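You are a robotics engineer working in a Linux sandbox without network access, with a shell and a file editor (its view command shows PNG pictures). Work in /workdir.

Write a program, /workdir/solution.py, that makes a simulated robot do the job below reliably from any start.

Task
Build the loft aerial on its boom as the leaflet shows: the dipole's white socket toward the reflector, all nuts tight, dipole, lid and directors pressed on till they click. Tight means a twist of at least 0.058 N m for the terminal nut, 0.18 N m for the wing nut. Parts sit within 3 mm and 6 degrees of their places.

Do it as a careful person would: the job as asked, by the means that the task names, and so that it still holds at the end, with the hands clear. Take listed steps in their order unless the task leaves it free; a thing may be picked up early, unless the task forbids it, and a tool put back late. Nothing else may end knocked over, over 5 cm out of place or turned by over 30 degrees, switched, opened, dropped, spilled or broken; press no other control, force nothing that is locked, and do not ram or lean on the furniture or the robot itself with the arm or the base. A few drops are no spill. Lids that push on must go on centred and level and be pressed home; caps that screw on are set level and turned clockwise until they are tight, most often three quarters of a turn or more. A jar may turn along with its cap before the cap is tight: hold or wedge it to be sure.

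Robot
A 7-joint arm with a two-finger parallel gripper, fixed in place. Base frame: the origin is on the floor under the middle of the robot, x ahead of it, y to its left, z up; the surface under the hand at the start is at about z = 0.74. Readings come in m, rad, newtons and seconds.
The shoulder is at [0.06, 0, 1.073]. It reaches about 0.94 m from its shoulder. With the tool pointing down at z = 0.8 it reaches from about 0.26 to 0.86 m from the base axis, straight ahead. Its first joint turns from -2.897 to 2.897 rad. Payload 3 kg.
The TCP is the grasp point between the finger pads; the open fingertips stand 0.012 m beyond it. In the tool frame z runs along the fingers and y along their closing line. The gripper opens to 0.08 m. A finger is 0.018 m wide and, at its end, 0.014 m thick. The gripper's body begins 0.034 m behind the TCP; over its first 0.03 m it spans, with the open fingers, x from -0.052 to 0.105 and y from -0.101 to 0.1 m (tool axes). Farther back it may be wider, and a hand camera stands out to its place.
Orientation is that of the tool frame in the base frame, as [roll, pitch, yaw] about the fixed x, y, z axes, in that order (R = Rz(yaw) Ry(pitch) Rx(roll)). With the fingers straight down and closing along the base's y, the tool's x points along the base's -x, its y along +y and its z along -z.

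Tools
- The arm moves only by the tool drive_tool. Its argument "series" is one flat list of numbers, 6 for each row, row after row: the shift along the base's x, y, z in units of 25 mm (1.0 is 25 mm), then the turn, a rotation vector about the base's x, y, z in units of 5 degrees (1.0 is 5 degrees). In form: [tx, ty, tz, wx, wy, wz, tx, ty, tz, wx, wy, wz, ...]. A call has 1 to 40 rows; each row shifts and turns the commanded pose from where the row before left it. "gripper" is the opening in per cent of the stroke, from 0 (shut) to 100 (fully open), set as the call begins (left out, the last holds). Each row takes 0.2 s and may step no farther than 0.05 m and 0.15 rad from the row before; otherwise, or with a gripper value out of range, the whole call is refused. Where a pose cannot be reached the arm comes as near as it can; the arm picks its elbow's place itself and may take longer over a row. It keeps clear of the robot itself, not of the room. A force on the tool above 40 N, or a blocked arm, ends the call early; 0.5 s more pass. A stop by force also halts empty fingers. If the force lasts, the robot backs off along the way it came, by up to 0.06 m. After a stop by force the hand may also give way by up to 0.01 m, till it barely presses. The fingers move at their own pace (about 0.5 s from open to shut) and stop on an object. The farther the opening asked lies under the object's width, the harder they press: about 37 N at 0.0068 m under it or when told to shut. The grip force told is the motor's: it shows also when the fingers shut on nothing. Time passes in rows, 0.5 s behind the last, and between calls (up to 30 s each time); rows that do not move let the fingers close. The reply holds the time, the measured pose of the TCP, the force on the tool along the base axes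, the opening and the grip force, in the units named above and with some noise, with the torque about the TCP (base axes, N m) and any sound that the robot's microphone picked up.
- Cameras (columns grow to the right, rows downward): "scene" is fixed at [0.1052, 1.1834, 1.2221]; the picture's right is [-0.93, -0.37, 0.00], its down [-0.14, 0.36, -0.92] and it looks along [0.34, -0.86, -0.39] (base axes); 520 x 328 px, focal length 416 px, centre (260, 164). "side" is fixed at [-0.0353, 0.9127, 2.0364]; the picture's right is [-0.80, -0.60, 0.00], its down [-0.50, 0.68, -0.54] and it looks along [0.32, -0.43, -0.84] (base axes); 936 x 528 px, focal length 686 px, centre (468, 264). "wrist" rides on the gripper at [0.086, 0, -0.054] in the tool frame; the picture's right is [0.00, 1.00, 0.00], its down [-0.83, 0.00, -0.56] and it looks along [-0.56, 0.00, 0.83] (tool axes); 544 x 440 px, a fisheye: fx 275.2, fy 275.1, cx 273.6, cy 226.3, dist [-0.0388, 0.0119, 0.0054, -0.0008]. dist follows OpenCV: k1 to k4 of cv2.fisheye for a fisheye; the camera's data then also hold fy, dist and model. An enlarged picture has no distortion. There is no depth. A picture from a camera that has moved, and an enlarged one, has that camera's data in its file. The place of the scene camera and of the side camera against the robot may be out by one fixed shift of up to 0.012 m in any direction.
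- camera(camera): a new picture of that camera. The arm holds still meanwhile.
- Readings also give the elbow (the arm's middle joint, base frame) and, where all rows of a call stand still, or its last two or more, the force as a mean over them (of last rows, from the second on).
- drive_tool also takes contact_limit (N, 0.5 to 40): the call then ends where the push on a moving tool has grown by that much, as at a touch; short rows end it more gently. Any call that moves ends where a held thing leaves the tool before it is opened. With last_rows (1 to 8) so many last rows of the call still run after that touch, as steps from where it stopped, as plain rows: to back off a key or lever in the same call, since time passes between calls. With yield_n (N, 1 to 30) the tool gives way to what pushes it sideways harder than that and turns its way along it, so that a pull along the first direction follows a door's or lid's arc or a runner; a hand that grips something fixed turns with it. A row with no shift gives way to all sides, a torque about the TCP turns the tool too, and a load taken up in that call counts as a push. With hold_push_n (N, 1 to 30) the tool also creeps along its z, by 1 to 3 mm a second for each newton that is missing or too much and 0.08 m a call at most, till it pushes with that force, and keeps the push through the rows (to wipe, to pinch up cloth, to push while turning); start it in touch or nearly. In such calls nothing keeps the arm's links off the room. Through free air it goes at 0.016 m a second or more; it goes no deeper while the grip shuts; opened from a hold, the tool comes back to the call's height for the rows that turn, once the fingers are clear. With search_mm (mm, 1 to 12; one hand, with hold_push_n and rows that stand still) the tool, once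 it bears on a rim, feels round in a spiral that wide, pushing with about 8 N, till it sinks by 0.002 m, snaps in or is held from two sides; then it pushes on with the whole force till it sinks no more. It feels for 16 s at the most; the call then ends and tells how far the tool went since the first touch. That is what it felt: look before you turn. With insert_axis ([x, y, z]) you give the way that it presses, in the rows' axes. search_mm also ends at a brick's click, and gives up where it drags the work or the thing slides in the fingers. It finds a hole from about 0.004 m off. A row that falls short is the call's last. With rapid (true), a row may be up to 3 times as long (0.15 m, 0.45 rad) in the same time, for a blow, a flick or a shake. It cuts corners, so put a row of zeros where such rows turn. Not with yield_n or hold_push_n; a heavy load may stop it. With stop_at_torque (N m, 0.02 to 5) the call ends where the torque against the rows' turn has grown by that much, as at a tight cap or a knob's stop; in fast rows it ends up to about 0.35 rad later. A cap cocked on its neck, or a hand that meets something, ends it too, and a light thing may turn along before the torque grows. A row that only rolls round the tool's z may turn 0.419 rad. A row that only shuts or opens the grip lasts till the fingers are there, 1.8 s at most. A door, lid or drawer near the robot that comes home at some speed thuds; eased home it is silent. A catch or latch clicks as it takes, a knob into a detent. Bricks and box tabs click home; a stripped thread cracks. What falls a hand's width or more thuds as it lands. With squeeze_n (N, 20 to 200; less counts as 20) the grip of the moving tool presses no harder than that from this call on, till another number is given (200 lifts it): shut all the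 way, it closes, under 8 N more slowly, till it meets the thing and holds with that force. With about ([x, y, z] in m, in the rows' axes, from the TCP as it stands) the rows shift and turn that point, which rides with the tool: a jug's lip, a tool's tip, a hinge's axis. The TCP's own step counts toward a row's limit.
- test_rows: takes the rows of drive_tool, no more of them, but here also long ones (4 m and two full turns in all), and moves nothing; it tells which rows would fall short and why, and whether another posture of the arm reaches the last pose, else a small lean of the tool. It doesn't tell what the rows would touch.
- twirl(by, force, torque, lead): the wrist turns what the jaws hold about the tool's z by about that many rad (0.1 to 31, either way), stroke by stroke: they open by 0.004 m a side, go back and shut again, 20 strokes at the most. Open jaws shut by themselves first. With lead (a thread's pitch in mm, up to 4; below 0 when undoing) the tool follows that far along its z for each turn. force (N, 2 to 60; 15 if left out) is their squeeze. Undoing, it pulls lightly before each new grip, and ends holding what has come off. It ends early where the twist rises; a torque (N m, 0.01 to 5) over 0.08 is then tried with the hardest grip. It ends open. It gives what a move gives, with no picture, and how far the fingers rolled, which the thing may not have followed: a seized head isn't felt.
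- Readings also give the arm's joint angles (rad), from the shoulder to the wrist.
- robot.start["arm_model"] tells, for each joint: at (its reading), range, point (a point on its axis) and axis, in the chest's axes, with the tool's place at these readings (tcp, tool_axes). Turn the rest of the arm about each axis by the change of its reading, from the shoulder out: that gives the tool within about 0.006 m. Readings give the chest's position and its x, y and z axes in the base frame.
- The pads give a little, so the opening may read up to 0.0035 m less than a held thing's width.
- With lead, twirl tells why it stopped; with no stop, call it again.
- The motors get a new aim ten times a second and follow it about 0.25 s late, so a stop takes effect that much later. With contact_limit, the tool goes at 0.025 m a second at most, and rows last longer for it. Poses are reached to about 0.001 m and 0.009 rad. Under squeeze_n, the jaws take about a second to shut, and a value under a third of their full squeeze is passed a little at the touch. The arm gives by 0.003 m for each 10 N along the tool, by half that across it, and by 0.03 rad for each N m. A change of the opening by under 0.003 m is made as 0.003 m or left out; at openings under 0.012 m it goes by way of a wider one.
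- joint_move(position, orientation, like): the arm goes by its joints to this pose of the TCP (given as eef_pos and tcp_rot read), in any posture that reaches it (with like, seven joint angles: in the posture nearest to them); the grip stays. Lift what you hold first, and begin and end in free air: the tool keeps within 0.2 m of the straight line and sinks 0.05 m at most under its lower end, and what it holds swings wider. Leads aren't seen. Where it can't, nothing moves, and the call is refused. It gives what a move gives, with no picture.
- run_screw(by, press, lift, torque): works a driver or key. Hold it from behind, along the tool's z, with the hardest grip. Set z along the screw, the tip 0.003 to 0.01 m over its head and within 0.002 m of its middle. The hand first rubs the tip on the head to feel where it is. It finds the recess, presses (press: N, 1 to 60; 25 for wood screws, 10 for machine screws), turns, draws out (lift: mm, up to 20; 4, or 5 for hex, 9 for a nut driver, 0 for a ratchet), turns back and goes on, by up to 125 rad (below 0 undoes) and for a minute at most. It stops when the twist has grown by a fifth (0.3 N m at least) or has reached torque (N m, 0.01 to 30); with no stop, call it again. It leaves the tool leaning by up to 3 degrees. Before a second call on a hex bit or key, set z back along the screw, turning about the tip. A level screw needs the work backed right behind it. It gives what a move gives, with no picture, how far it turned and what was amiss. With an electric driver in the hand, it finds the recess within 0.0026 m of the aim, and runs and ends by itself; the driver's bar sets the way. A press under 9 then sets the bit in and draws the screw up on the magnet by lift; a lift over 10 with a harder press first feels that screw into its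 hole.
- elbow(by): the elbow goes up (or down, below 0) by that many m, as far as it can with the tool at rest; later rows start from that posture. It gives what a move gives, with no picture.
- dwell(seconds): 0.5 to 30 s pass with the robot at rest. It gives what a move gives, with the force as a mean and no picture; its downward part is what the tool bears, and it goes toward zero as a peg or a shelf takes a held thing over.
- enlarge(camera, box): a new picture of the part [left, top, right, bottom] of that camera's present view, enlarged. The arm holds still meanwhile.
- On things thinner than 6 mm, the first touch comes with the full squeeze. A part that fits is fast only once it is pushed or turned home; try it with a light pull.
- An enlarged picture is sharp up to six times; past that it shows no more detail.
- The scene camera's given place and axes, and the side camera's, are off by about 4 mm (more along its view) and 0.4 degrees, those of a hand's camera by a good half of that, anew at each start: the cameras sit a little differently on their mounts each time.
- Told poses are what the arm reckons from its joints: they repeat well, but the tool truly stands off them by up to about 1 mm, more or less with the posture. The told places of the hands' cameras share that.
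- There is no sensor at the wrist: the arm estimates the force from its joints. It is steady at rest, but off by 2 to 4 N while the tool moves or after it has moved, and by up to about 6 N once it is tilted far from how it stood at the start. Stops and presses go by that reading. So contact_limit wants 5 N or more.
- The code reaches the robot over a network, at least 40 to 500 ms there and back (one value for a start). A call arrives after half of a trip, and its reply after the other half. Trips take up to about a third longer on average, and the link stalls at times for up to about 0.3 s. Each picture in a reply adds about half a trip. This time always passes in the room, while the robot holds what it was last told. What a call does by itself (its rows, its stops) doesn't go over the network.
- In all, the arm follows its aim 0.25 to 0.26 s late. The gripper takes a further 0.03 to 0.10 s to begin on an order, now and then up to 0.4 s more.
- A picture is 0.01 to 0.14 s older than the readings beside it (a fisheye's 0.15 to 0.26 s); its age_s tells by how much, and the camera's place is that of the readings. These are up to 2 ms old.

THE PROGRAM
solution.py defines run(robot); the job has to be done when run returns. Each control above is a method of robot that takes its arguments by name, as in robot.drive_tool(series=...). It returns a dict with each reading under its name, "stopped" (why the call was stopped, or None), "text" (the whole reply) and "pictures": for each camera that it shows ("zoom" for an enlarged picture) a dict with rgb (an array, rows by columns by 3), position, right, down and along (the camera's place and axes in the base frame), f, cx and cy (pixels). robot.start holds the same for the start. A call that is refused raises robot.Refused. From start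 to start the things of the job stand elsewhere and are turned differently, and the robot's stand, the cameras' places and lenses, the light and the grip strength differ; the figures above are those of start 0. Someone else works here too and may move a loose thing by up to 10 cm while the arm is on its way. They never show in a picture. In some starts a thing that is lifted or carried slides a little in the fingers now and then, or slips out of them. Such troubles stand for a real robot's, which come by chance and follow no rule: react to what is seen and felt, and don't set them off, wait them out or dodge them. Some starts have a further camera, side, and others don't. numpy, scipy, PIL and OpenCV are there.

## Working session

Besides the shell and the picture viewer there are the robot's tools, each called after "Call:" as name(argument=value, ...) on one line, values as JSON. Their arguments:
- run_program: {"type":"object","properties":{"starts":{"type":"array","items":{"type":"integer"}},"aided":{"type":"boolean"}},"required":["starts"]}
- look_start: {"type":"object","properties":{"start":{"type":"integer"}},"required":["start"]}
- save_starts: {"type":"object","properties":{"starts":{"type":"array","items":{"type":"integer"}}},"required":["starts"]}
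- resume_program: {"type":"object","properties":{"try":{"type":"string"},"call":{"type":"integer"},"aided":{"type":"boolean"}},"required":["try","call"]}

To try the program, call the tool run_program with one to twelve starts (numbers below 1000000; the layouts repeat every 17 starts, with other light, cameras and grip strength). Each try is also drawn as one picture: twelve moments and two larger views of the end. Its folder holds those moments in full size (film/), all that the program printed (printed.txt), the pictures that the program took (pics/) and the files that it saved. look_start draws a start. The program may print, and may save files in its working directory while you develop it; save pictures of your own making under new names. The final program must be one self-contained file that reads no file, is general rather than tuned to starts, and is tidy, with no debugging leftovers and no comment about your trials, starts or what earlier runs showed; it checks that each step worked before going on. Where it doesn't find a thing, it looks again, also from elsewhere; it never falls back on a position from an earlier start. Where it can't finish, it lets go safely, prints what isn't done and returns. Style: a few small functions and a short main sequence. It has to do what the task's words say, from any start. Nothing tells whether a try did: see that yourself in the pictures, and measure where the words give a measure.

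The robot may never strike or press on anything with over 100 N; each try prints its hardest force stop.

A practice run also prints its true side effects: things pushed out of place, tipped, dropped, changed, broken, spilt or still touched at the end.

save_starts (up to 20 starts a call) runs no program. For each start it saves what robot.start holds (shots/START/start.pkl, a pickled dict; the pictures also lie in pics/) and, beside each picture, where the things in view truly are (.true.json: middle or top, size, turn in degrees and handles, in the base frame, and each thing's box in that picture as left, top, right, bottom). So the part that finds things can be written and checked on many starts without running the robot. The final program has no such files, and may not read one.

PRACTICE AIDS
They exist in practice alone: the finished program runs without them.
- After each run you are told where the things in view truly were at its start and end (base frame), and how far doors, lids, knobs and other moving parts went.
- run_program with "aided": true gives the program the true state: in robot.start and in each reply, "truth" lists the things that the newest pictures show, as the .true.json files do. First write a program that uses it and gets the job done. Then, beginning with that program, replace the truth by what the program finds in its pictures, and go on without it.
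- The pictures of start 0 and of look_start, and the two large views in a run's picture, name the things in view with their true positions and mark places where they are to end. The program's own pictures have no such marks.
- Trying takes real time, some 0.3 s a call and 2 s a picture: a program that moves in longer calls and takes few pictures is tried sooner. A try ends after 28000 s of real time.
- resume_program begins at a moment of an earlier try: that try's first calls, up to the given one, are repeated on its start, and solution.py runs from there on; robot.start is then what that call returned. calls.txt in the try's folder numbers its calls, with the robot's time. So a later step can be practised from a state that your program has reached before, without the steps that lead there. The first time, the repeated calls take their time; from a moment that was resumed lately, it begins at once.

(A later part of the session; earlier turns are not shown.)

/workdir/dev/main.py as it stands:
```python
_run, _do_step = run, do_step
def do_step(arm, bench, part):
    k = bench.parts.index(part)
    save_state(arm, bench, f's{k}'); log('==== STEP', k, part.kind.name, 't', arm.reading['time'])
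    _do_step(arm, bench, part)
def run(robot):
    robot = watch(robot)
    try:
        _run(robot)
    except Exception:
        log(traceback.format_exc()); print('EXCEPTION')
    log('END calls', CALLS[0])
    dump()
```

```bash
cd /workdir && ls && wc -l src/*.py && cat dev/build.sh && ls dev && ls tries 2>/dev/null | tail -20
```

```text
__pycache__
dev
pics
runs
shots
solution.py
src
start0
tmp
  160 src/a_geom.py
  182 src/b_models.py
  165 src/c_fit.py
  189 src/d_arm.py
  155 src/e_bench.py
  249 src/f_find.py
  267 src/g_plan.py
  219 src/h_handle.py
  173 src/i_mount.py
   76 src/j_main.py
 1835 total
#!/bin/bash
# build.sh main.py : joins the sources and a main part into solution.py
cd /workdir; cat src/[a-y]_*.py "$@" > solution.py; python3 -m py_compile solution.py && wc -l solution.py
base.py
brief.sh
build.sh
cal0.py
cal1.py
cal2.py
cal3.py
cal4.py
cal5.py
cal6.py
cal7.py
calls.sh
col.py
e1.py
e10.py
e11.py
e2.py
e3.py
e4.py
e5.py
e6.py
e7.py
e8.py
e9.py
fing0.py
fing1.py
fing2.py
inject.py
leaf.py
log.py
main.py
mech.py
mkposes.py
mont.py
ortho.py
recal.py
shapefit.py
show.sh
st_drop.py
st_turn.py
state.py
sub.py
t_boom.py
t_close.py
t_dist.py
t_ik.py
t_loc.py
t_p2.py
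t_p3.py
t_p4.py
t_plan.py
t_r2.py
t_rest.py
t_so.py
t_survey.py
t_travel.py
tools.py
tri.py
v1.py
```

```bash
cd /workdir && cat src/a_geom.py src/b_models.py
```

```text
"""Builds the loft aerial on its boom, in the order of the leaflet.

Every part has a small solid model. Parts are found by their colours in pictures of the hand's
camera and measured by fitting the model's edges, on the table and again between the fingers.
Grasps are chosen by testing a model of hand and arm against the models of all that was found.
"""
import contextlib
import functools
import itertools
import re

import cv2
import numpy as np
from scipy.spatial import ConvexHull, cKDTree
from scipy.spatial.transform import Rotation

MM = 0.001
X, Y, Z = np.eye(3)


# ---------------------------------------------------------------- poses (4 x 4 matrices)

def shift(x=0.0, y=0.0, z=0.0):
    T = np.eye(4)
    T[:3, 3] = x, y, z
    return T


def turn(axis, degrees):
    T = np.eye(4)
    T[:3, :3] = Rotation.from_rotvec(np.radians(degrees) * np.asarray(axis, float)).as_matrix()
    return T


def nudge(step):
    """The pose given by a shift and a rotation vector."""
    T = shift(*step[:3])
    T[:3, :3] = Rotation.from_rotvec(step[3:6]).as_matrix()
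    return T


def inv(T):
    out = np.eye(4)
    out[:3, :3] = T[:3, :3].T
    out[:3, 3] = -T[:3, :3].T @ T[:3, 3]
    return out


def apply(T, points):
    return np.asarray(points, float) @ T[:3, :3].T + T[:3, 3]


def rotvec(T):
    return Rotation.from_matrix(T[:3, :3]).as_rotvec()


def gap(A, B):
    """Distance (m) and angle (degrees) between two poses."""
    return np.linalg.norm(A[:3, 3] - B[:3, 3]), np.degrees(np.linalg.norm(rotvec(inv(A) @ B)))


def heading(v):
    return np.degrees(np.arctan2(v[1], v[0]))


def wrap(degrees):
    return (degrees + 180) % 360 - 180


def raised(T, z):
    return shift(z=max(0.0, z - T[2, 3])) @ T


def pointing_down(point, yaw, lean=0.0):
    """A tool pose. At yaw 0 the camera is on the -x side; a positive lean lowers the camera."""
    return shift(*point) @ turn(Z, yaw) @ turn(Y, 180 - lean)


# ---------------------------------------------------------------- solid models

def box(x, y, z):
    return np.array(list(itertools.product(x, y, z)), float)


def rod(a, b, radius, sides=32):
    a, b = np.array(a, float), np.array(b, float)
    u = np.cross(b - a, X if abs((b - a)[0]) < 0.9 * np.linalg.norm(b - a) else Z)
    v = np.cross(b - a, u)
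    angles = np.linspace(0, 2 * np.pi, sides, endpoint=False)[:, None]
    ring = np.cos(angles) * u / np.linalg.norm(u) + np.sin(angles) * v / np.linalg.norm(v)
    return np.vstack([a + radius * ring, b + radius * ring])


def post(x, y, z, radius):
    return rod((x, y, z[0]), (x, y, z[1]), radius)


def plate(outline, y):
    """A flat solid with this outline in x and z."""
    return np.array([(x, side, z) for x, z in outline for side in y], float)


class Shape:
    """A union of convex solids, each given as (colour, corner points in mm)."""

    def __init__(self, solids, spacing=1.0):
        self.colours = np.array([colour for colour, _ in solids])
        self.solids = [points * MM for _, points in solids]
        self.corners = np.vstack(self.solids)
        self.low, self.high = self.corners.min(0), self.corners.max(0)
        hulls = [ConvexHull(points) for points in self.solids]
        planes = [np.unique(hull.equations.round(7), axis=0) for hull in hulls]
        self.planes = np.vstack(planes)
        self.first_plane = np.cumsum([0] + [len(p) for p in planes[:-1]])
        edges = [edge_points(hull, spacing * MM) for hull in hulls]
        self.points, self.tangents, self.face_a, self.face_b = np.vstack(edges).transpose(1, 0, 2)
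        self.edge_colours = np.repeat(self.colours, [len(e) for e in edges])
        self.sharp = (self.face_a * self.face_b).sum(1) < 0.85
        grain = max(4, 4 * spacing) * MM
        surface = np.vstack([self.corners, self.points] + [face_points(hull, 0.7 * grain) for hull in hulls])
        self.cloud = surface[np.unique((surface / grain).round(), axis=0, return_index=True)[1]]

    def clearance(self, points, most):
        """How far the nearest of the points stays outside, up to a most."""
        for axis in (2, 0, 1):
            points = points[(points[:, axis] > self.low[axis] - most) & (points[:, axis] < self.high[axis] + most)]
        heights = points @ self.planes[:, :3].T + self.planes[:, 3]
        return np.maximum.reduceat(heights, self.first_plane, axis=1).min(initial=most)

    def hides(self, points, eye, margin=-0.05 * MM):
        """For each point, whether the shape lies between it and the eye."""
        near = (points @ self.planes[:, :3].T + self.planes[:, 3] - margin).astype(np.float32)
        slope = (self.planes[:, :3] @ eye + self.planes[:, 3] - margin).astype(np.float32) - near
        crossing = -near / np.where(slope == 0, 1e-12, slope)
        enter = np.maximum.reduceat(np.where(slope < 0, crossing, 0), self.first_plane, axis=1)
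        leave = np.minimum.reduceat(np.where(slope >= 0, crossing, 1), self.first_plane, axis=1)
        return (np.maximum(enter, 0) < np.minimum(leave, 1)).any(1)


def edge_points(hull, spacing):
    """Points along a hull's edges, each with its tangent and the normals on both sides."""
    found, run = [], 0.0
    normals = hull.equations[:, :3]
    for i, neighbours in enumerate(hull.neighbors):
        for k, j in enumerate(neighbours):
            if j > i and normals[i] @ normals[j] < 0.99999:
                a, b = hull.points[np.delete(hull.simplices[i], k)]
                length = np.linalg.norm(b - a)
                run += length / spacing
                count, run = int(run), run % 1
                found += [(a + (b - a) * (n + 0.5) / count, (b - a) / length, normals[i], normals[j])
                          for n in range(count)]
    return np.array(found).reshape(-1, 4, 3)


def face_points(hull, spacing):
    triangles = hull.points[hull.simplices]
    areas = np.linalg.norm(np.cross(triangles[:, 1] - triangles[:, 0], triangles[:, 2] - triangles[:, 0]), axis=1)
    triangles = np.repeat(triangles, (areas / spacing ** 2).astype(int), axis=0)
    return np.einsum("ni,nij->nj", np.random.default_rng(0).dirichlet(np.ones(3), len(triangles)), triangles)


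# ---------------------------------------------------------------- the aerial, the leaflet and the hand (mm)

SIDES = (-1, 1)
LOOKS_LIKE = {"black": "light", "yellow": "gold"}
TABLE_Z, BOOM_HEIGHT = 0.7404, 0.08
DIPOLE_X, TERMINAL_Y = 80, 19
DIRECTOR_X = (140, 190, 240, 290, 340, 390, 440)


def boom_shape():
    """Origin at the foot of the stud, x toward the directors."""
    solids = [("light", box((-58.5, 454.5), (-7.3, 7.3), (-14.8, 0))), ("light", post(0, 0, (-1, 10.5), 3))]
    solids += [("black", box(x, (-7.5, 7.5), (-15, 0.1))) for x in ((-61, -58.5), (454.5, 457))]
    solids += [("light", post(x, 0, (-1, 4.3), 2.5)) for x in (DIPOLE_X,) + DIRECTOR_X]
    for x in (39.5, 364.5):
        solids += [("foot", box((x - 19.6, x + 19.6), (-34.6, 34.6), (-80, -75.6))),
                   ("foot", post(x, 0, (-76, -15), 11))]
    return Shape(solids, 1.5)


def reflector_shape():
    """Origin under the bracket's hole, where it rests on the boom."""
    solids = [("light", box((-43, 17), (-9.7, 9.7), (0, 2))), ("hole", post(0, 0, (1.9, 2.05), 3.9))]
    solids += [("mirror", box((-44.8, -42.8), (-120, 120), (z, z + 9.8))) for z in (20.2, 40.2)]
    solids += [("mirror", box((-44.8, -42.8), (-22, 22), (0, 50)))]
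    for s in SIDES:
        solids += [("mirror", box((-43, 17), (7.8 * s, 9.7 * s), (-12, 1))),
                   ("light", box((-43, -17.3), (12 * s, 120 * s), (-40, -38.4)))]
        solids += [("mirror", box((-44.8, -42.8), (12 * s, 120 * s), (z, z + 9.8))) for z in (-40, -19.9, 0.1)]
        solids += [("mirror", box((-44.8, -42.8), (a * s, b * s), (-40, 50))) for a, b in ((9, 22), (111, 120))]
    return Shape(solids, 1.5)


def wing_nut_shape():
    wing = np.array([(6.4, 1.1), (11.5, 3.3), (17.1, 12), (16, 17.7), (11.5, 17.9), (6.4, 9.7)])
    return Shape([("gold", post(0, 0, (0, 9.2), 6.9))]
                 + [("gold", plate(wing * (s, 1), (-1.5, 1.5))) for s in SIDES], 0.5)


def dipole_shape():
    """Origin where it rests on the boom; the socket points along -x."""
    solids = [("black", box((-23.8, 23.8), (-34.8, 34.8), (0, 12))),
              ("black", box((-21.7, 21.7), (-32.7, 32.7), (11, 15))), ("light", rod((-23, 0, 7), (-38, 0, 7), 5))]
    arc = [(16 * np.cos(a), 102 + 16 * np.sin(a)) for a in np.linspace(0, np.pi, 5)]
    for s in SIDES:
        solids += [("black", box((-20, 20), (7.8 * s, 11 * s), (-12, 1))),
                   ("gold", post(0, TERMINAL_Y * s, (14, 24), 2)),
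                   ("tube", rod((16 * s, -102, 8), (16 * s, 102, 8), 4, sides=8))]
        solids += [("tube", rod((a[0], s * a[1], 8), (b[0], s * b[1], 8), 4, sides=8)) for a, b in zip(arc, arc[1:])]
    return Shape(solids, 1.0)


def board_shape():
    solids = [("green", box((-16, 16), (-28, 28), (0, 1.6))), ("coil", box((-7, 7), (-5, 5), (1, 13.6)))]
    return Shape(solids + [("hole", post(0, TERMINAL_Y * s, (-0.05, 1.65), 2.85)) for s in SIDES], 0.7)


def terminal_nut_shape():
    return Shape([("gold", post(0, 0, (0, 5), 5.1)), ("gold", post(0, 0, (3.8, 18.2), 7.1)),
                  ("hole", post(0, 0, (-0.05, 18.25), 2.2))], 0.5)


def lid_shape():
    """The thin second solid stands for the rim of its opening."""
    return Shape([("light", box((-23.8, 23.8), (-34.8, 34.8), (0, 30))),
                  ("light", box((-21.8, 21.8), (-32.8, 32.8), (-0.05, 0.1)))], 1.0)


def director_shape(colour, length):
    """Origin where it rests on the boom; the rod lies along y."""
    solids = [(colour, box((-9.9, 9.9), (-11.9, 11.9), (0, 16.7)))]
    solids += [(colour, box((-9.9, 9.9), (7.9 * s, 11.9 * s), (-12, 0))) for s in SIDES]
    for s in SIDES:
        joint = (0, s * (length / 2 - 4), 10.8)
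        solids += [("tube", rod((0, 11 * s, 10.8), joint, 4, sides=8)), (colour, rod(joint, (0, s * length / 2, 10.8), 4.5, sides=12))]
    return Shape(solids, 0.8)


def leaflet_shape():
    """Origin in the middle of its lower edge; it leans back along x."""
    return Shape([("paper", plate(((0, 0), (1, 4), (147, 269), (149, 268), (3, 0)), (-210, 210))),
                  ("prop", plate(((10, 0), (135, 240), (193, 0)), (-170, 170))),
                  ("prop", box((3, 193), (-218, 218), (0, 1)))], 3.0)


def finger_shape():
    """What the camera sees of a finger, with its pad's face at y = 0."""
    return Shape([("pad", box((-8.65, 8.65), (-0.3, 9.1), (-7.5, 7.5))),
                  ("finger", box((-8.65, 8.65), (9.1, 14), (-7.5, 7.5))),
                  ("shank", np.vstack([box((-8.65, 8.65), (8, 15), (-7.5,)), box((-10, 10), (19, 33), (-27,))]))], 0.4)


@functools.lru_cache(maxsize=None)
def hand_shape(opening, seen=False):
    """The room that the hand takes up, in the tool's frame, or just what of it the camera sees."""
    y, solids = opening / 2, [box((-21, 21), (-103, 103), (-50, -34.5))]
    for s in SIDES:
        solids += [box((-9, 9), (s * y, s * (y + 15)), (-7.5, 9 if seen else 12)),
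                   np.vstack([box((-9, 9), (s * y, s * (y + 15)), (-4,)),
                              box((-10, 10), (s * (y + 8), s * (y + (32 if seen else 25.5))), (-22, -34))])]
    if not seen:
        solids += [box((-32, 32), (-104, 104), (-115, -50)), box((-52, 52), (-90, 90), (-165, -115)),
                   plate(((94, -47), (115, -76), (95, -90), (73, -61)), (-16, 16)),
                   box((30, 90), (-8, 8), (-105, -68)), box((-53, -30), (-30, 30), (-90, -43))]
    return Shape([("hand", solid) for solid in solids], 20.0)


BOOM, LEAFLET, FINGER = boom_shape(), leaflet_shape(), finger_shape()
NEXT_TABLE = Shape([("clutter", box((-560, -420), (-200, 85), (0, 25)))], 3.0)


class Hold:
    """A place for the TCP on a part and the axis that the fingers close along. A firm hold serves
    for mounting. To clear the table, the hand may take it higher by its slack."""

    def __init__(self, point, axis, width, firm=False, slack=4.5):
        self.point, self.axis, self.width = np.array(point) * MM, axis, width * MM
        self.firm, self.slack = firm, slack * MM

    def span(self, twist):
        """The opening at which fingers that are askew by a twist first touch."""
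        return (self.width + 0.018 * abs(np.sin(np.radians(twist)))) / np.cos(np.radians(twist))


class Kind:
    """A kind of part. Its rests are the ways it can lie on a table: upright, then tipped ever
    farther; the first few are usual. Its twins are the turns about its upright that leave it the same."""

    def __init__(self, name, shape, colour, holds=(), tips=(), usual=1, twins=(0, 180)):
        self.name, self.shape, self.colour, self.holds, self.usual = name, shape, colour, holds, usual
        self.twins = [turn(Z, angle) for angle in twins]
        self.middle = (shape.low + shape.high) / 2
        self.radius = np.linalg.norm(shape.corners - self.middle, axis=1).max()
        self.rests = [self.resting(T) for T in (np.eye(4), *tips)]

    def resting(self, T):
        """The turned part with its middle over the origin and its lowest point at z = 0."""
        return shift(*-apply(T, self.middle)[:2], -apply(T, self.shape.corners)[:, 2].min()) @ T


def director_kind(colour, length):
    holds = [Hold((0, 0, z), X, 19.8, firm=True) for z in (13, 23)]
    holds += [Hold((17 * s, 0, 3.2), Y, 23.8, slack=2.5) for s in SIDES]
    holds += [Hold((0, 0, z), Y, 23.8, slack=6.5) for z in (-4.5, -9)]
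    holds += [Hold((0, y * s, 10.8), turn(Y, angle)[:3, 0], 8, slack=10)
              for y in (25, 42, length / 2 - 6) for s in SIDES for angle in range(0, 180, 45)]
    return Kind(f"{colour} director", director_shape(colour, length), LOOKS_LIKE.get(colour, colour), holds,
                tips=[turn(Y, 90), turn(Y, 180)], usual=2)


REFLECTOR = Kind("reflector", reflector_shape(), "light", tips=[turn(Y, 39), turn(Y, -90)], twins=(0,), holds=[
    Hold((-43.8, 0, 38), X, 2, firm=True), Hold((0, 0, -4), Y, 19.4, slack=10),
    *(Hold((-43.8, 45 * s, 45), X, 2) for s in SIDES)])
WING_NUT = Kind("wing nut", wing_nut_shape(), "gold", usual=5,
                tips=[turn(X, 90) @ turn(Z, roll) for roll in (0, 18.5, -18.5)] + [turn(X, 121)], holds=[
    Hold((0, 0, 15.5), Y, 13.8, firm=True), Hold((0, 0, 14.5), X, 34.2, slack=14), Hold((0, 0, 6.6), Z, 13.3, slack=10),
    *(Hold((-2.3 * s, 0, 10.5), turn(Y, 38 * s)[:3, 0], 30.3, slack=10) for s in SIDES)])
DIPOLE = Kind("dipole", dipole_shape(), "light", tips=[turn(Y, a) for a in (90, 158, 197.5)], twins=(0,), holds=[
    Hold((0, 0, 10), Y, 69.6, firm=True), Hold((-35, 0, 7), Y, 10, slack=10), Hold((-40, 0, 9), Y, 10),
    *(Hold((0, y * s, 8), X, width) for y, width in ((22, 47.6), (48, 40), (66, 40), (82, 40)) for s in SIDES)])
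BOARD = Kind("matching board", board_shape(), "green", tips=[turn(Y, 127), turn(X, 152.5), turn(Y, 180)], holds=[
    Hold((0, 0, 15), X, 14, firm=True), Hold((0, 0, 17), Y, 10),
    Hold((0, 0, 0.8), X, 32, slack=8), Hold((0, 0, 0.8), Y, 56, slack=8)])
TERMINAL_NUT = Kind("terminal nut", terminal_nut_shape(), "gold", tips=[turn(X, 90), turn(X, 180)], usual=2,
                    twins=range(0, 360, 30), holds=[
    *(Hold((0, 0, 24.7), turn(Z, angle)[:3, 0], 14, firm=True) for angle in range(0, 180, 30)),
    Hold((0, 0, 11), X, 14, slack=10), Hold((0, 0, 9), Z, 18, slack=10)])
LID = Kind("lid", lid_shape(), "light", tips=[turn(Y, 90), turn(X, 90), turn(Y, 180)], holds=[
    Hold((0, 0, 22), X, 47.6, firm=True), Hold((0, 0, 22), Y, 69.6, slack=10),
    *(Hold((0, 22 * s, 22), X, 47.6, slack=10) for s in SIDES)])
LONG, MEDIUM, SHORT = director_kind("red", 170), director_kind("yellow", 150), director_kind("blue", 130)
KINDS = (REFLECTOR, WING_NUT, DIPOLE, BOARD, TERMINAL_NUT, LID, LONG, MEDIUM, SHORT)
LOOK_ALIKES = ((LONG,), (SHORT,), (BOARD,), (MEDIUM, WING_NUT, TERMINAL_NUT), (LID, DIPOLE, REFLECTOR))
SHEET = Kind("leaflet", LEAFLET, "paper", twins=(0,))

# The leaflet's steps: each kind with its seat in the boom's frame.
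STEPS = [(kind, shift(*np.array(seat) * MM)) for kind, seat in (
    (REFLECTOR, (0, 0, 0)), (WING_NUT, (0, 0, 2)), (DIPOLE, (DIPOLE_X, 0, 0)), (BOARD, (DIPOLE_X, 0, 16)),
    *((TERMINAL_NUT, (DIPOLE_X, TERMINAL_Y * s, 17.6)) for s in SIDES), (LID, (DIPOLE_X, 0, 12)),
    *zip([LONG] * 2 + [MEDIUM] * 2 + [SHORT] * 3, [(x, 0, 0) for x in DIRECTOR_X]))]
```

```bash
cd /workdir && cat src/c_fit.py src/d_arm.py
```

```text
# ---------------------------------------------------------------- pictures

COLOURS = ("light", "paper", "gold", "red", "blue", "green")
VAGUE = ("tube", "coil", "prop", "shank", "hand")


def ramp(value, start, end):
    return np.clip((value - start) / (end - start), 0, 1)


def colour_maps(rgb, table_colour):
    """How much each pixel looks like each of COLOURS, judged by its hue against the table's."""
    red, green, blue = np.moveaxis(np.log(rgb + 8) - np.log(table_colour + 8), -1, 0)
    u, v = red - green, blue - green
    greyer, yellower = 0.62 * v - 0.79 * u, -0.62 * u - 0.79 * v
    light = ramp(greyer, 0.06, 0.13) * ramp(greyer, 0.36, 0.28) * ramp(np.abs(yellower), 0.12, 0.07)
    white = ramp(np.minimum(red, blue), 0.4, 0.65) * ramp(yellower, 0.11, 0.06)
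    paper = cv2.morphologyEx(ramp(green - np.median(green), 0.3, 0.6), cv2.MORPH_CLOSE, np.ones((15, 15)))
    return np.dstack([np.maximum(light, white), paper, ramp(yellower, 0.04, 0.11) * ramp(u, -0.26, -0.2),
                      ramp(u, 0.12, 0.28) * ramp(v, -0.3, -0.2), ramp(v, 0.2, 0.3),
                      ramp(u, -0.25, -0.4) * ramp(v, 0.1, 0.03)]).astype(np.float32)


class View:
    """An enlarged (undistorted) picture of the hand's camera with the poses that go with it."""

    def __init__(self, picture, tool, opening, table_colour=None):
        self.rgb, self.tool, self.opening = picture["rgb"], tool, opening
        self.f, self.centre = picture["f"], np.array([picture["cx"], picture["cy"]]) - 0.5
        self.camera = self.told = camera_pose(picture)
        self.smooth = cv2.GaussianBlur(self.rgb.astype(np.float32), (0, 0), 0.9)
        self.middle_colour = np.median(self.smooth[::4, ::4], axis=(0, 1))
        self.colours = colour_maps(self.smooth, self.middle_colour if table_colour is None else table_colour)
        self.layers = np.dstack([self.smooth, 100 * self.colour("gold"), 100 * self.colour("paper")]).astype(np.float32)

    eye = property(lambda self: self.camera[:3, 3])

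    def colour(self, name):
        return self.colours[..., COLOURS.index(name)]

    def project(self, points):
        q = apply(inv(self.camera), points)
        return self.centre + self.f * q[..., :2] / np.maximum(q[..., 2:], 1e-3)

    def shows(self, pixels, border=3):
        return ((pixels > border) & (pixels < np.array(self.rgb.shape[1::-1]) - 1 - border)).all(-1)

    def fingers(self):
        return [(FINGER, self.tool @ turn(Z, a) @ shift(y=self.opening / 2)) for a in (0, 180)]

    def hand(self):
        return [(hand_shape(round(self.opening / MM), seen=True), self.tool)]

    def top_view(self, image, frame, cells):
        """An image of this view laid onto the plane z = 0 of a frame (rows y, columns x)."""
        grid = np.stack(np.meshgrid(cells, cells, [0.0]), -1)[:, :, 0]
        return cv2.remap(image, self.project(apply(frame, grid)).astype(np.float32), None, cv2.INTER_LINEAR)

    def uncovered(self, things, margin=2):
        """1 where the picture shows none of the things, else 0."""
        mask = np.ones(self.rgb.shape[:2], np.float32)
        for shape, T in things:
            for solid in shape.solids:
                points = apply(T, solid)
                if apply(inv(self.camera), points)[:, 2].max() > 0.01:
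                    fill(mask, self.project(points), 0)
        return cv2.erode(mask, np.ones((2 * margin + 1,) * 2))


def fill(image, pixels, value):
    cv2.fillConvexPoly(image, cv2.convexHull((np.clip(pixels, -3e4, 3e4) * 8).astype(np.int32)), value, shift=3)


def camera_pose(picture):
    T = shift(*picture["position"])
    T[:3, :3] = Rotation.from_matrix(np.column_stack([picture[k] for k in ("right", "down", "along")])).as_matrix()
    return T


# ---------------------------------------------------------------- fitting models to a picture's edges

def outline(view, shape, T, blockers, limit=500):
    """Indices of the shape's edge points that the view shows. Of brass only the rim counts."""
    eye = apply(inv(T), view.eye)
    sight = eye - shape.points
    front_a, front_b = (shape.face_a * sight).sum(1) > 0, (shape.face_b * sight).sum(1) > 0
    crease = shape.sharp & front_a & (shape.edge_colours != "gold")
    index = np.flatnonzero(((front_a != front_b) | crease) & ~np.isin(shape.edge_colours, VAGUE))
    index = index[view.shows(view.project(apply(T, shape.points[index])))]
    index = index[::len(index) // (3 * limit) + 1]
    index = index[~shape.hides(shape.points[index], eye)]
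    index = index[np.unique(view.project(apply(T, shape.points[index])) // 4, axis=0, return_index=True)[1]]
    for other, pose in blockers:
        local = apply(inv(pose) @ T, shape.points[index])
        index = index[~other.hides(local, apply(inv(pose), view.eye), 0.5 * MM)]
    return index


class Edges:
    """The steps in brightness or colour found across each visible model edge, within three widths."""

    def __init__(self, view, shape, T, blockers, width):
        index = outline(view, shape, T, blockers)
        self.points = shape.points[index]
        self.pixels = view.project(apply(T, self.points))
        along = view.project(apply(T, self.points + 0.1 * MM * shape.tangents[index])) - self.pixels
        along /= np.linalg.norm(along, axis=1, keepdims=True) + 1e-9
        self.normals = along[:, ::-1] * (1, -1)
        self.offsets = self.strengths = np.zeros((0, 1))
        self.width = 1.0
        if len(index):
            self.width = max(1.0, width * view.f / np.median(np.linalg.norm(apply(T, self.points) - view.eye, axis=1)))
            reach = int(3 * self.width) + 2
            gold, paper = (shape.edge_colours[index] == name for name in ("gold", "paper"))
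            layers = np.column_stack([~(gold | paper)] * 3 + [gold, paper])[:, None]
            self.search(view, along, np.arange(-reach, reach + 1), layers)

    def search(self, view, along, steps, layers):
        line = self.pixels[:, None] + steps[:, None] * self.normals[:, None]
        profile = layers * sum(cv2.remap(view.layers, (line + k * along[:, None]).astype(np.float32), None,
                                         cv2.INTER_LINEAR, borderMode=cv2.BORDER_REPLICATE) for k in (-2, 0, 2)) / 3
        slope = np.linalg.norm(profile[:, 2:] - profile[:, :-2], axis=2)
        before, here, after = slope[:, :-2], slope[:, 1:-1], slope[:, 2:]
        peak = (here > before) & (here >= after)
        self.offsets = steps[2:-2] + peak * 0.5 * (after - before) / (np.abs(2 * here - before - after) + 1e-6)
        contrast = (here / (profile[:, 2:-2].sum(2) / 3 + np.where(layers[..., 0], 40, 150))) ** 2
        self.strengths = peak * contrast / (contrast + 0.15 ** 2)

    def misfit(self, view, T):
        """How far each edge point has moved across its edge, in widths."""
        return ((view.project(apply(T, self.points)) - self.pixels) * self.normals).sum(1) / self.width

    def match(self, misfit):
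        """The way to the likeliest step from each edge point, and how far to trust it."""
        way = self.offsets / self.width - misfit[:, None]
        weight = self.strengths * np.exp(-0.5 * way ** 2)
        total = weight.sum(1)
        return (weight * way).sum(1) / (total + 1e-9), total / (total + 0.25)


def fit(scene, spread, widths, start=0.0):
    """Finds the parameters for which scene(parameters), a list of (view, shape, pose, blockers),
    lies best on the pictures' edges, looking for them within ever smaller widths (mm). Returns them
    with the share of edge points that found an edge."""
    spread = np.asarray(spread, float)
    values = np.zeros(len(spread)) + start
    for width in widths:
        edges = [Edges(*item, width * MM) for item in scene(values)]

        def misfits(at):
            return [e.misfit(view, T) for e, (view, _, T, _) in zip(edges, scene(at))]

        here = np.concatenate(misfits(values))
        if len(here) < 10:
            return values, 0.0
        slopes = np.column_stack([(np.concatenate(misfits(values + 0.01 * step)) - here) / 0.01
                                  for step in np.diag(spread)])
        for _ in range(6):
            way, trust = np.hstack([e.match(m) for e, m in zip(edges, misfits(values))])
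            weighted = slopes.T * trust / 9
            values = values + spread * np.linalg.solve(weighted @ slopes + np.eye(len(spread)),
                                                       weighted @ way - values / spread)
    return values, float(np.mean(trust > 0.4))


# ---------------------------------------------------------------- the arm

ELBOW_RANGE, WRIST_FROM_SHOULDER = (0.52, 2.99), 0.225


class Trouble(Exception):
    """Something did not go as planned."""


class NoWay(Trouble):
    """No move was found, and none was made."""


class Bump(Trouble):
    """The hand or its load has met something that was not thought to be there."""


class Kinematics:
    """Works on many postures at once; poses are in the base frame."""

    def __init__(self, start):
        model = start["arm_model"]
        chest = np.array(start["chest position"])
        self.at, self.axes = np.array(model["at"]), np.array(model["axis"])
        self.axes /= np.linalg.norm(self.axes, axis=1, keepdims=True)
        self.low, self.high = np.array(model["range"]).T
        self.low[3], self.high[3] = ELBOW_RANGE
        self.points = np.array(model["point"]) + chest
        self.tool = told_pose(start)
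        self.cross = np.cross(np.eye(3), self.axes[:, None])

    def forward(self, q):
        """Tool poses, and each joint's axis and a point on it."""
        R, p, axes, points = np.tile(np.eye(3), (len(q), 1, 1)), np.zeros((len(q), 3)), [], []
        for angle, axis, point, K in zip((q - self.at).T[:, :, None, None], self.axes, self.points, self.cross):
            axes.append(R @ axis)
            points.append(R @ point + p)
            R = R @ (np.eye(3) + np.sin(angle) * K + (1 - np.cos(angle)) * (K @ K))
            p = points[-1] - R @ point
        T = np.tile(np.eye(4), (len(q), 1, 1))
        T[:, :3, :3], T[:, :3, 3] = R, p
        return T @ self.tool, np.stack(axes, 1), np.stack(points, 1)

    def solve(self, goals, q, steps, ease=0.0):
        """Moves postures q toward the goals by least joint motion, as the arm itself does; with
        ease, also toward an upright elbow and the middle of the ranges. Tells which arrived."""
        q = np.array(q, float)
        for step in range(steps + 1):
            T, axes, points = self.forward(q)
            spin = Rotation.from_matrix(goals[:, :3, :3] @ T[:, :3, :3].transpose(0, 2, 1)).as_rotvec()
            error = np.hstack([goals[:, :3, 3] - T[:, :3, 3], 0.3 * spin])
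            if step == steps:
                return q, np.linalg.norm(error, axis=1) < 1.5 * MM
            J = np.concatenate([np.cross(axes, T[:, None, :3, 3] - points), 0.3 * axes], 2)
            drift = -ease * (step < steps - 5) * self.strain_slope(q)
            wanted = error - np.einsum("nji,nj->ni", J, drift)
            move = J @ np.linalg.solve(J.transpose(0, 2, 1) @ J + 1e-4 * np.eye(6), wanted[:, :, None])
            move = move[:, :, 0] + drift
            q += move / np.maximum(1, np.abs(move).max(1, keepdims=True) / 0.4)
            q = np.clip(q, self.low + 0.03, self.high - 0.03)

    def strain(self, q):
        """Grows toward the joints' limits, a stretched elbow and a straight wrist."""
        near_limit = np.maximum(0, 1 - np.minimum(q - self.low, self.high - q) / 0.4).sum(1)
        return 3 * near_limit + 3 * np.maximum(0, 1 - q[:, 3]) + 3 * np.maximum(0, 0.4 - q[:, 5])

    def strain_slope(self, q):
        spent = (2 * q - self.low - self.high) / (self.high - self.low)
        return 2 * spent ** 7 + q * (0, 0, 0.6, 0, 0.1, 0, 0)

    def postures(self, goals):
        """An easy posture for each goal, and whether it reaches it with room to rise past the shoulder."""
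        bearing = np.arctan2(goals[:, 1, 3], goals[:, 0, 3] - self.points[0, 0])
        q = np.outer(bearing, np.eye(7)[0]) + (0, 0.3, 0, 2.0, 0, 0.9, 0)
        q[:, 6] = bearing - np.arctan2(-goals[:, 0, 1], goals[:, 1, 1])
        middle = (self.low[6] + self.high[6]) / 2
        q[:, 6] = np.clip((q[:, 6] - middle + np.pi) % (2 * np.pi) - np.pi + middle, self.low[6], self.high[6])
        q, reached = self.solve(goals, q, 30, ease=0.3)
        wrists = self.forward(q)[2][:, 5] - self.points[0]
        reached &= np.hypot(wrists[:, 0], wrists[:, 1]) > WRIST_FROM_SHOULDER
        return q, reached & (self.solve(shift(z=0.1) @ goals, q, 10)[1] | (goals[:, 2, 3] > TABLE_Z + 0.15))

    def lifts(self, T, posture, heights):
        """The postures for a pose as it is raised to each of the heights, or as near as it gets. It
        is drawn in or out if it must be."""
        outward, least_bend = turn(Z, heading(T[:3, 3]))[:3, 0], min(0.75, posture[3] - 0.01)
        for z in heights:
            goals = np.array([shift(*step * outward) @ raised(T, z) for step in (0, -0.02, 0.03, -0.05, 0.07, -0.1)])
            q, reached = self.solve(goals, [posture] * len(goals), 12)
            reached &= q[:, 3] > least_bend
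            posture = q[reached.argmax()] if reached.any() else posture
            yield posture


def told_pose(reading):
    T = shift(*reading["eef_pos"])
    T[:3, :3] = Rotation.from_euler("xyz", reading["tcp_rot"]).as_matrix()
    return T


def between(A, B, step=0.04, degrees=7.0):
    """Poses on the straight way from A (left out) to B."""
    distance, angle = gap(A, B)
    count = int(max(1, np.ceil(distance / step), np.ceil(angle / degrees)))
    way = np.r_[B[:3, 3] - A[:3, 3], rotvec(B @ inv(A))]
    return [shift(*(A[:3, 3] + k * way[:3])) @ nudge(np.r_[0, 0, 0, k * way[3:]]) @ shift(*-A[:3, 3]) @ A
            for k in np.arange(1, count + 1) / count]


class Arm:
    """The robot's calls in terms of poses."""

    def __init__(self, robot):
        self.robot, self.reading = robot, robot.start
        self.kinematics = Kinematics(robot.start)
        self.aim = self.tool
        self.lens = robot.start["pictures"]["wrist"]
        self.told_mount = inv(self.tool) @ camera_pose(self.lens)
        self.correction, self.table_colour, self.snaps = np.eye(4), None, 0

    tool = property(lambda self: told_pose(self.reading))
    joints = property(lambda self: np.array(self.reading["joint angles"]))
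    opening = property(lambda self: self.reading["gripper_width"])
    mount = property(lambda self: self.told_mount @ self.correction)

    def call(self, name, **arguments):
        try:
            self.reading = getattr(self.robot, name)(**arguments)
        except self.robot.Refused as refusal:
            raise Trouble(f"the robot refused a move ({refusal})") from refusal
        self.aim = self.tool
        self.snaps += bool(re.search(r"heard:.*(snap|click)", self.reading["text"]))
        return self.reading

    def drive(self, poses, rest=0, **options):
        """Runs rows through the poses, then rows that stand still. True if nothing stopped it."""
        poses = [self.aim] + list(poses)
        rows = [np.r_[(b - a)[:3, 3] / 0.025, np.degrees(rotvec(b @ inv(a))) / 5] for a, b in zip(poses, poses[1:])]
        rows += [np.zeros(6)] * rest
        for first in range(0, len(rows), 40):
            reading = self.call("drive_tool", series=np.ravel(rows[first:first + 40]).tolist(), **options)
            if reading["stopped"] or re.search("out of reach|leant on", reading["text"]):
                return False
        if gap(self.tool, poses[-1])[0] < 1.5 * MM:
            self.aim = poses[-1]
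        return True

    def move(self, *goals, step=0.04, degrees=7.0, **options):
        stops = (self.aim,) + goals
        return self.drive([T for a, b in zip(stops, stops[1:]) for T in between(a, b, step, degrees)], **options)

    def settle(self, goal, point=(0, 0, 0), within=0.35 * MM, **options):
        """Goes to a nearby pose and trims away, at a point of the tool, what the joints' coarse steps leave over."""
        free = self.move(goal, step=0.01, **options)
        for _ in range(3):
            error = apply(goal, point) - apply(self.tool, point)
            if not free or (np.linalg.norm(error[:2]) < within and abs(error[2]) < 2 * within):
                break
            free = self.move(shift(*0.7 * error) @ self.aim, **options)
        return free

    def grip(self, opening, **options):
        return self.drive([], rest=4, gripper=float(np.clip(opening / 0.08 * 100, 0, 100)), **options)

    def swing(self, goal, posture):
        """Goes by the joints, to the posture nearest to the one given."""
        self.call("joint_move", position=goal[:3, 3].tolist(), like=posture.tolist(),
                  orientation=Rotation.from_matrix(goal[:3, :3]).as_euler("xyz").tolist())

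    def picture(self, box):
        zoom = self.robot.enlarge(camera="wrist", box=[int(v) for v in box])["pictures"]["zoom"]
        view = View(zoom, camera_pose(zoom) @ inv(self.told_mount), self.opening, self.table_colour)
        view.camera = view.told @ self.correction
        return view

    def look(self, points, margin=0.01):
        """An enlarged picture that takes in the points."""
        q = apply(inv(self.tool @ self.mount), np.atleast_2d(points))
        off_axis = np.hypot(q[:, 0], q[:, 1]) + 1e-9
        angle = np.arctan2(off_axis, q[:, 2])
        radius = self.lens["f"] * angle * np.polyval(np.r_[self.lens["dist"][::-1], 1], angle ** 2)
        pixels = q[:, :2] * (radius / off_axis)[:, None] + (self.lens["cx"], self.lens["cy"])
        low, high = pixels.min(0), pixels.max(0)
        half = np.maximum((high - low) / 2 + margin * self.lens["f"] / np.linalg.norm(q, axis=1).mean(), 40)
        size = np.array(self.lens["rgb"].shape[1::-1])
        middle = np.clip((low + high) / 2, 80, size - 80)
        return self.picture(np.r_[np.maximum(middle - half, 30), np.minimum(middle + half, size - 30)])
```

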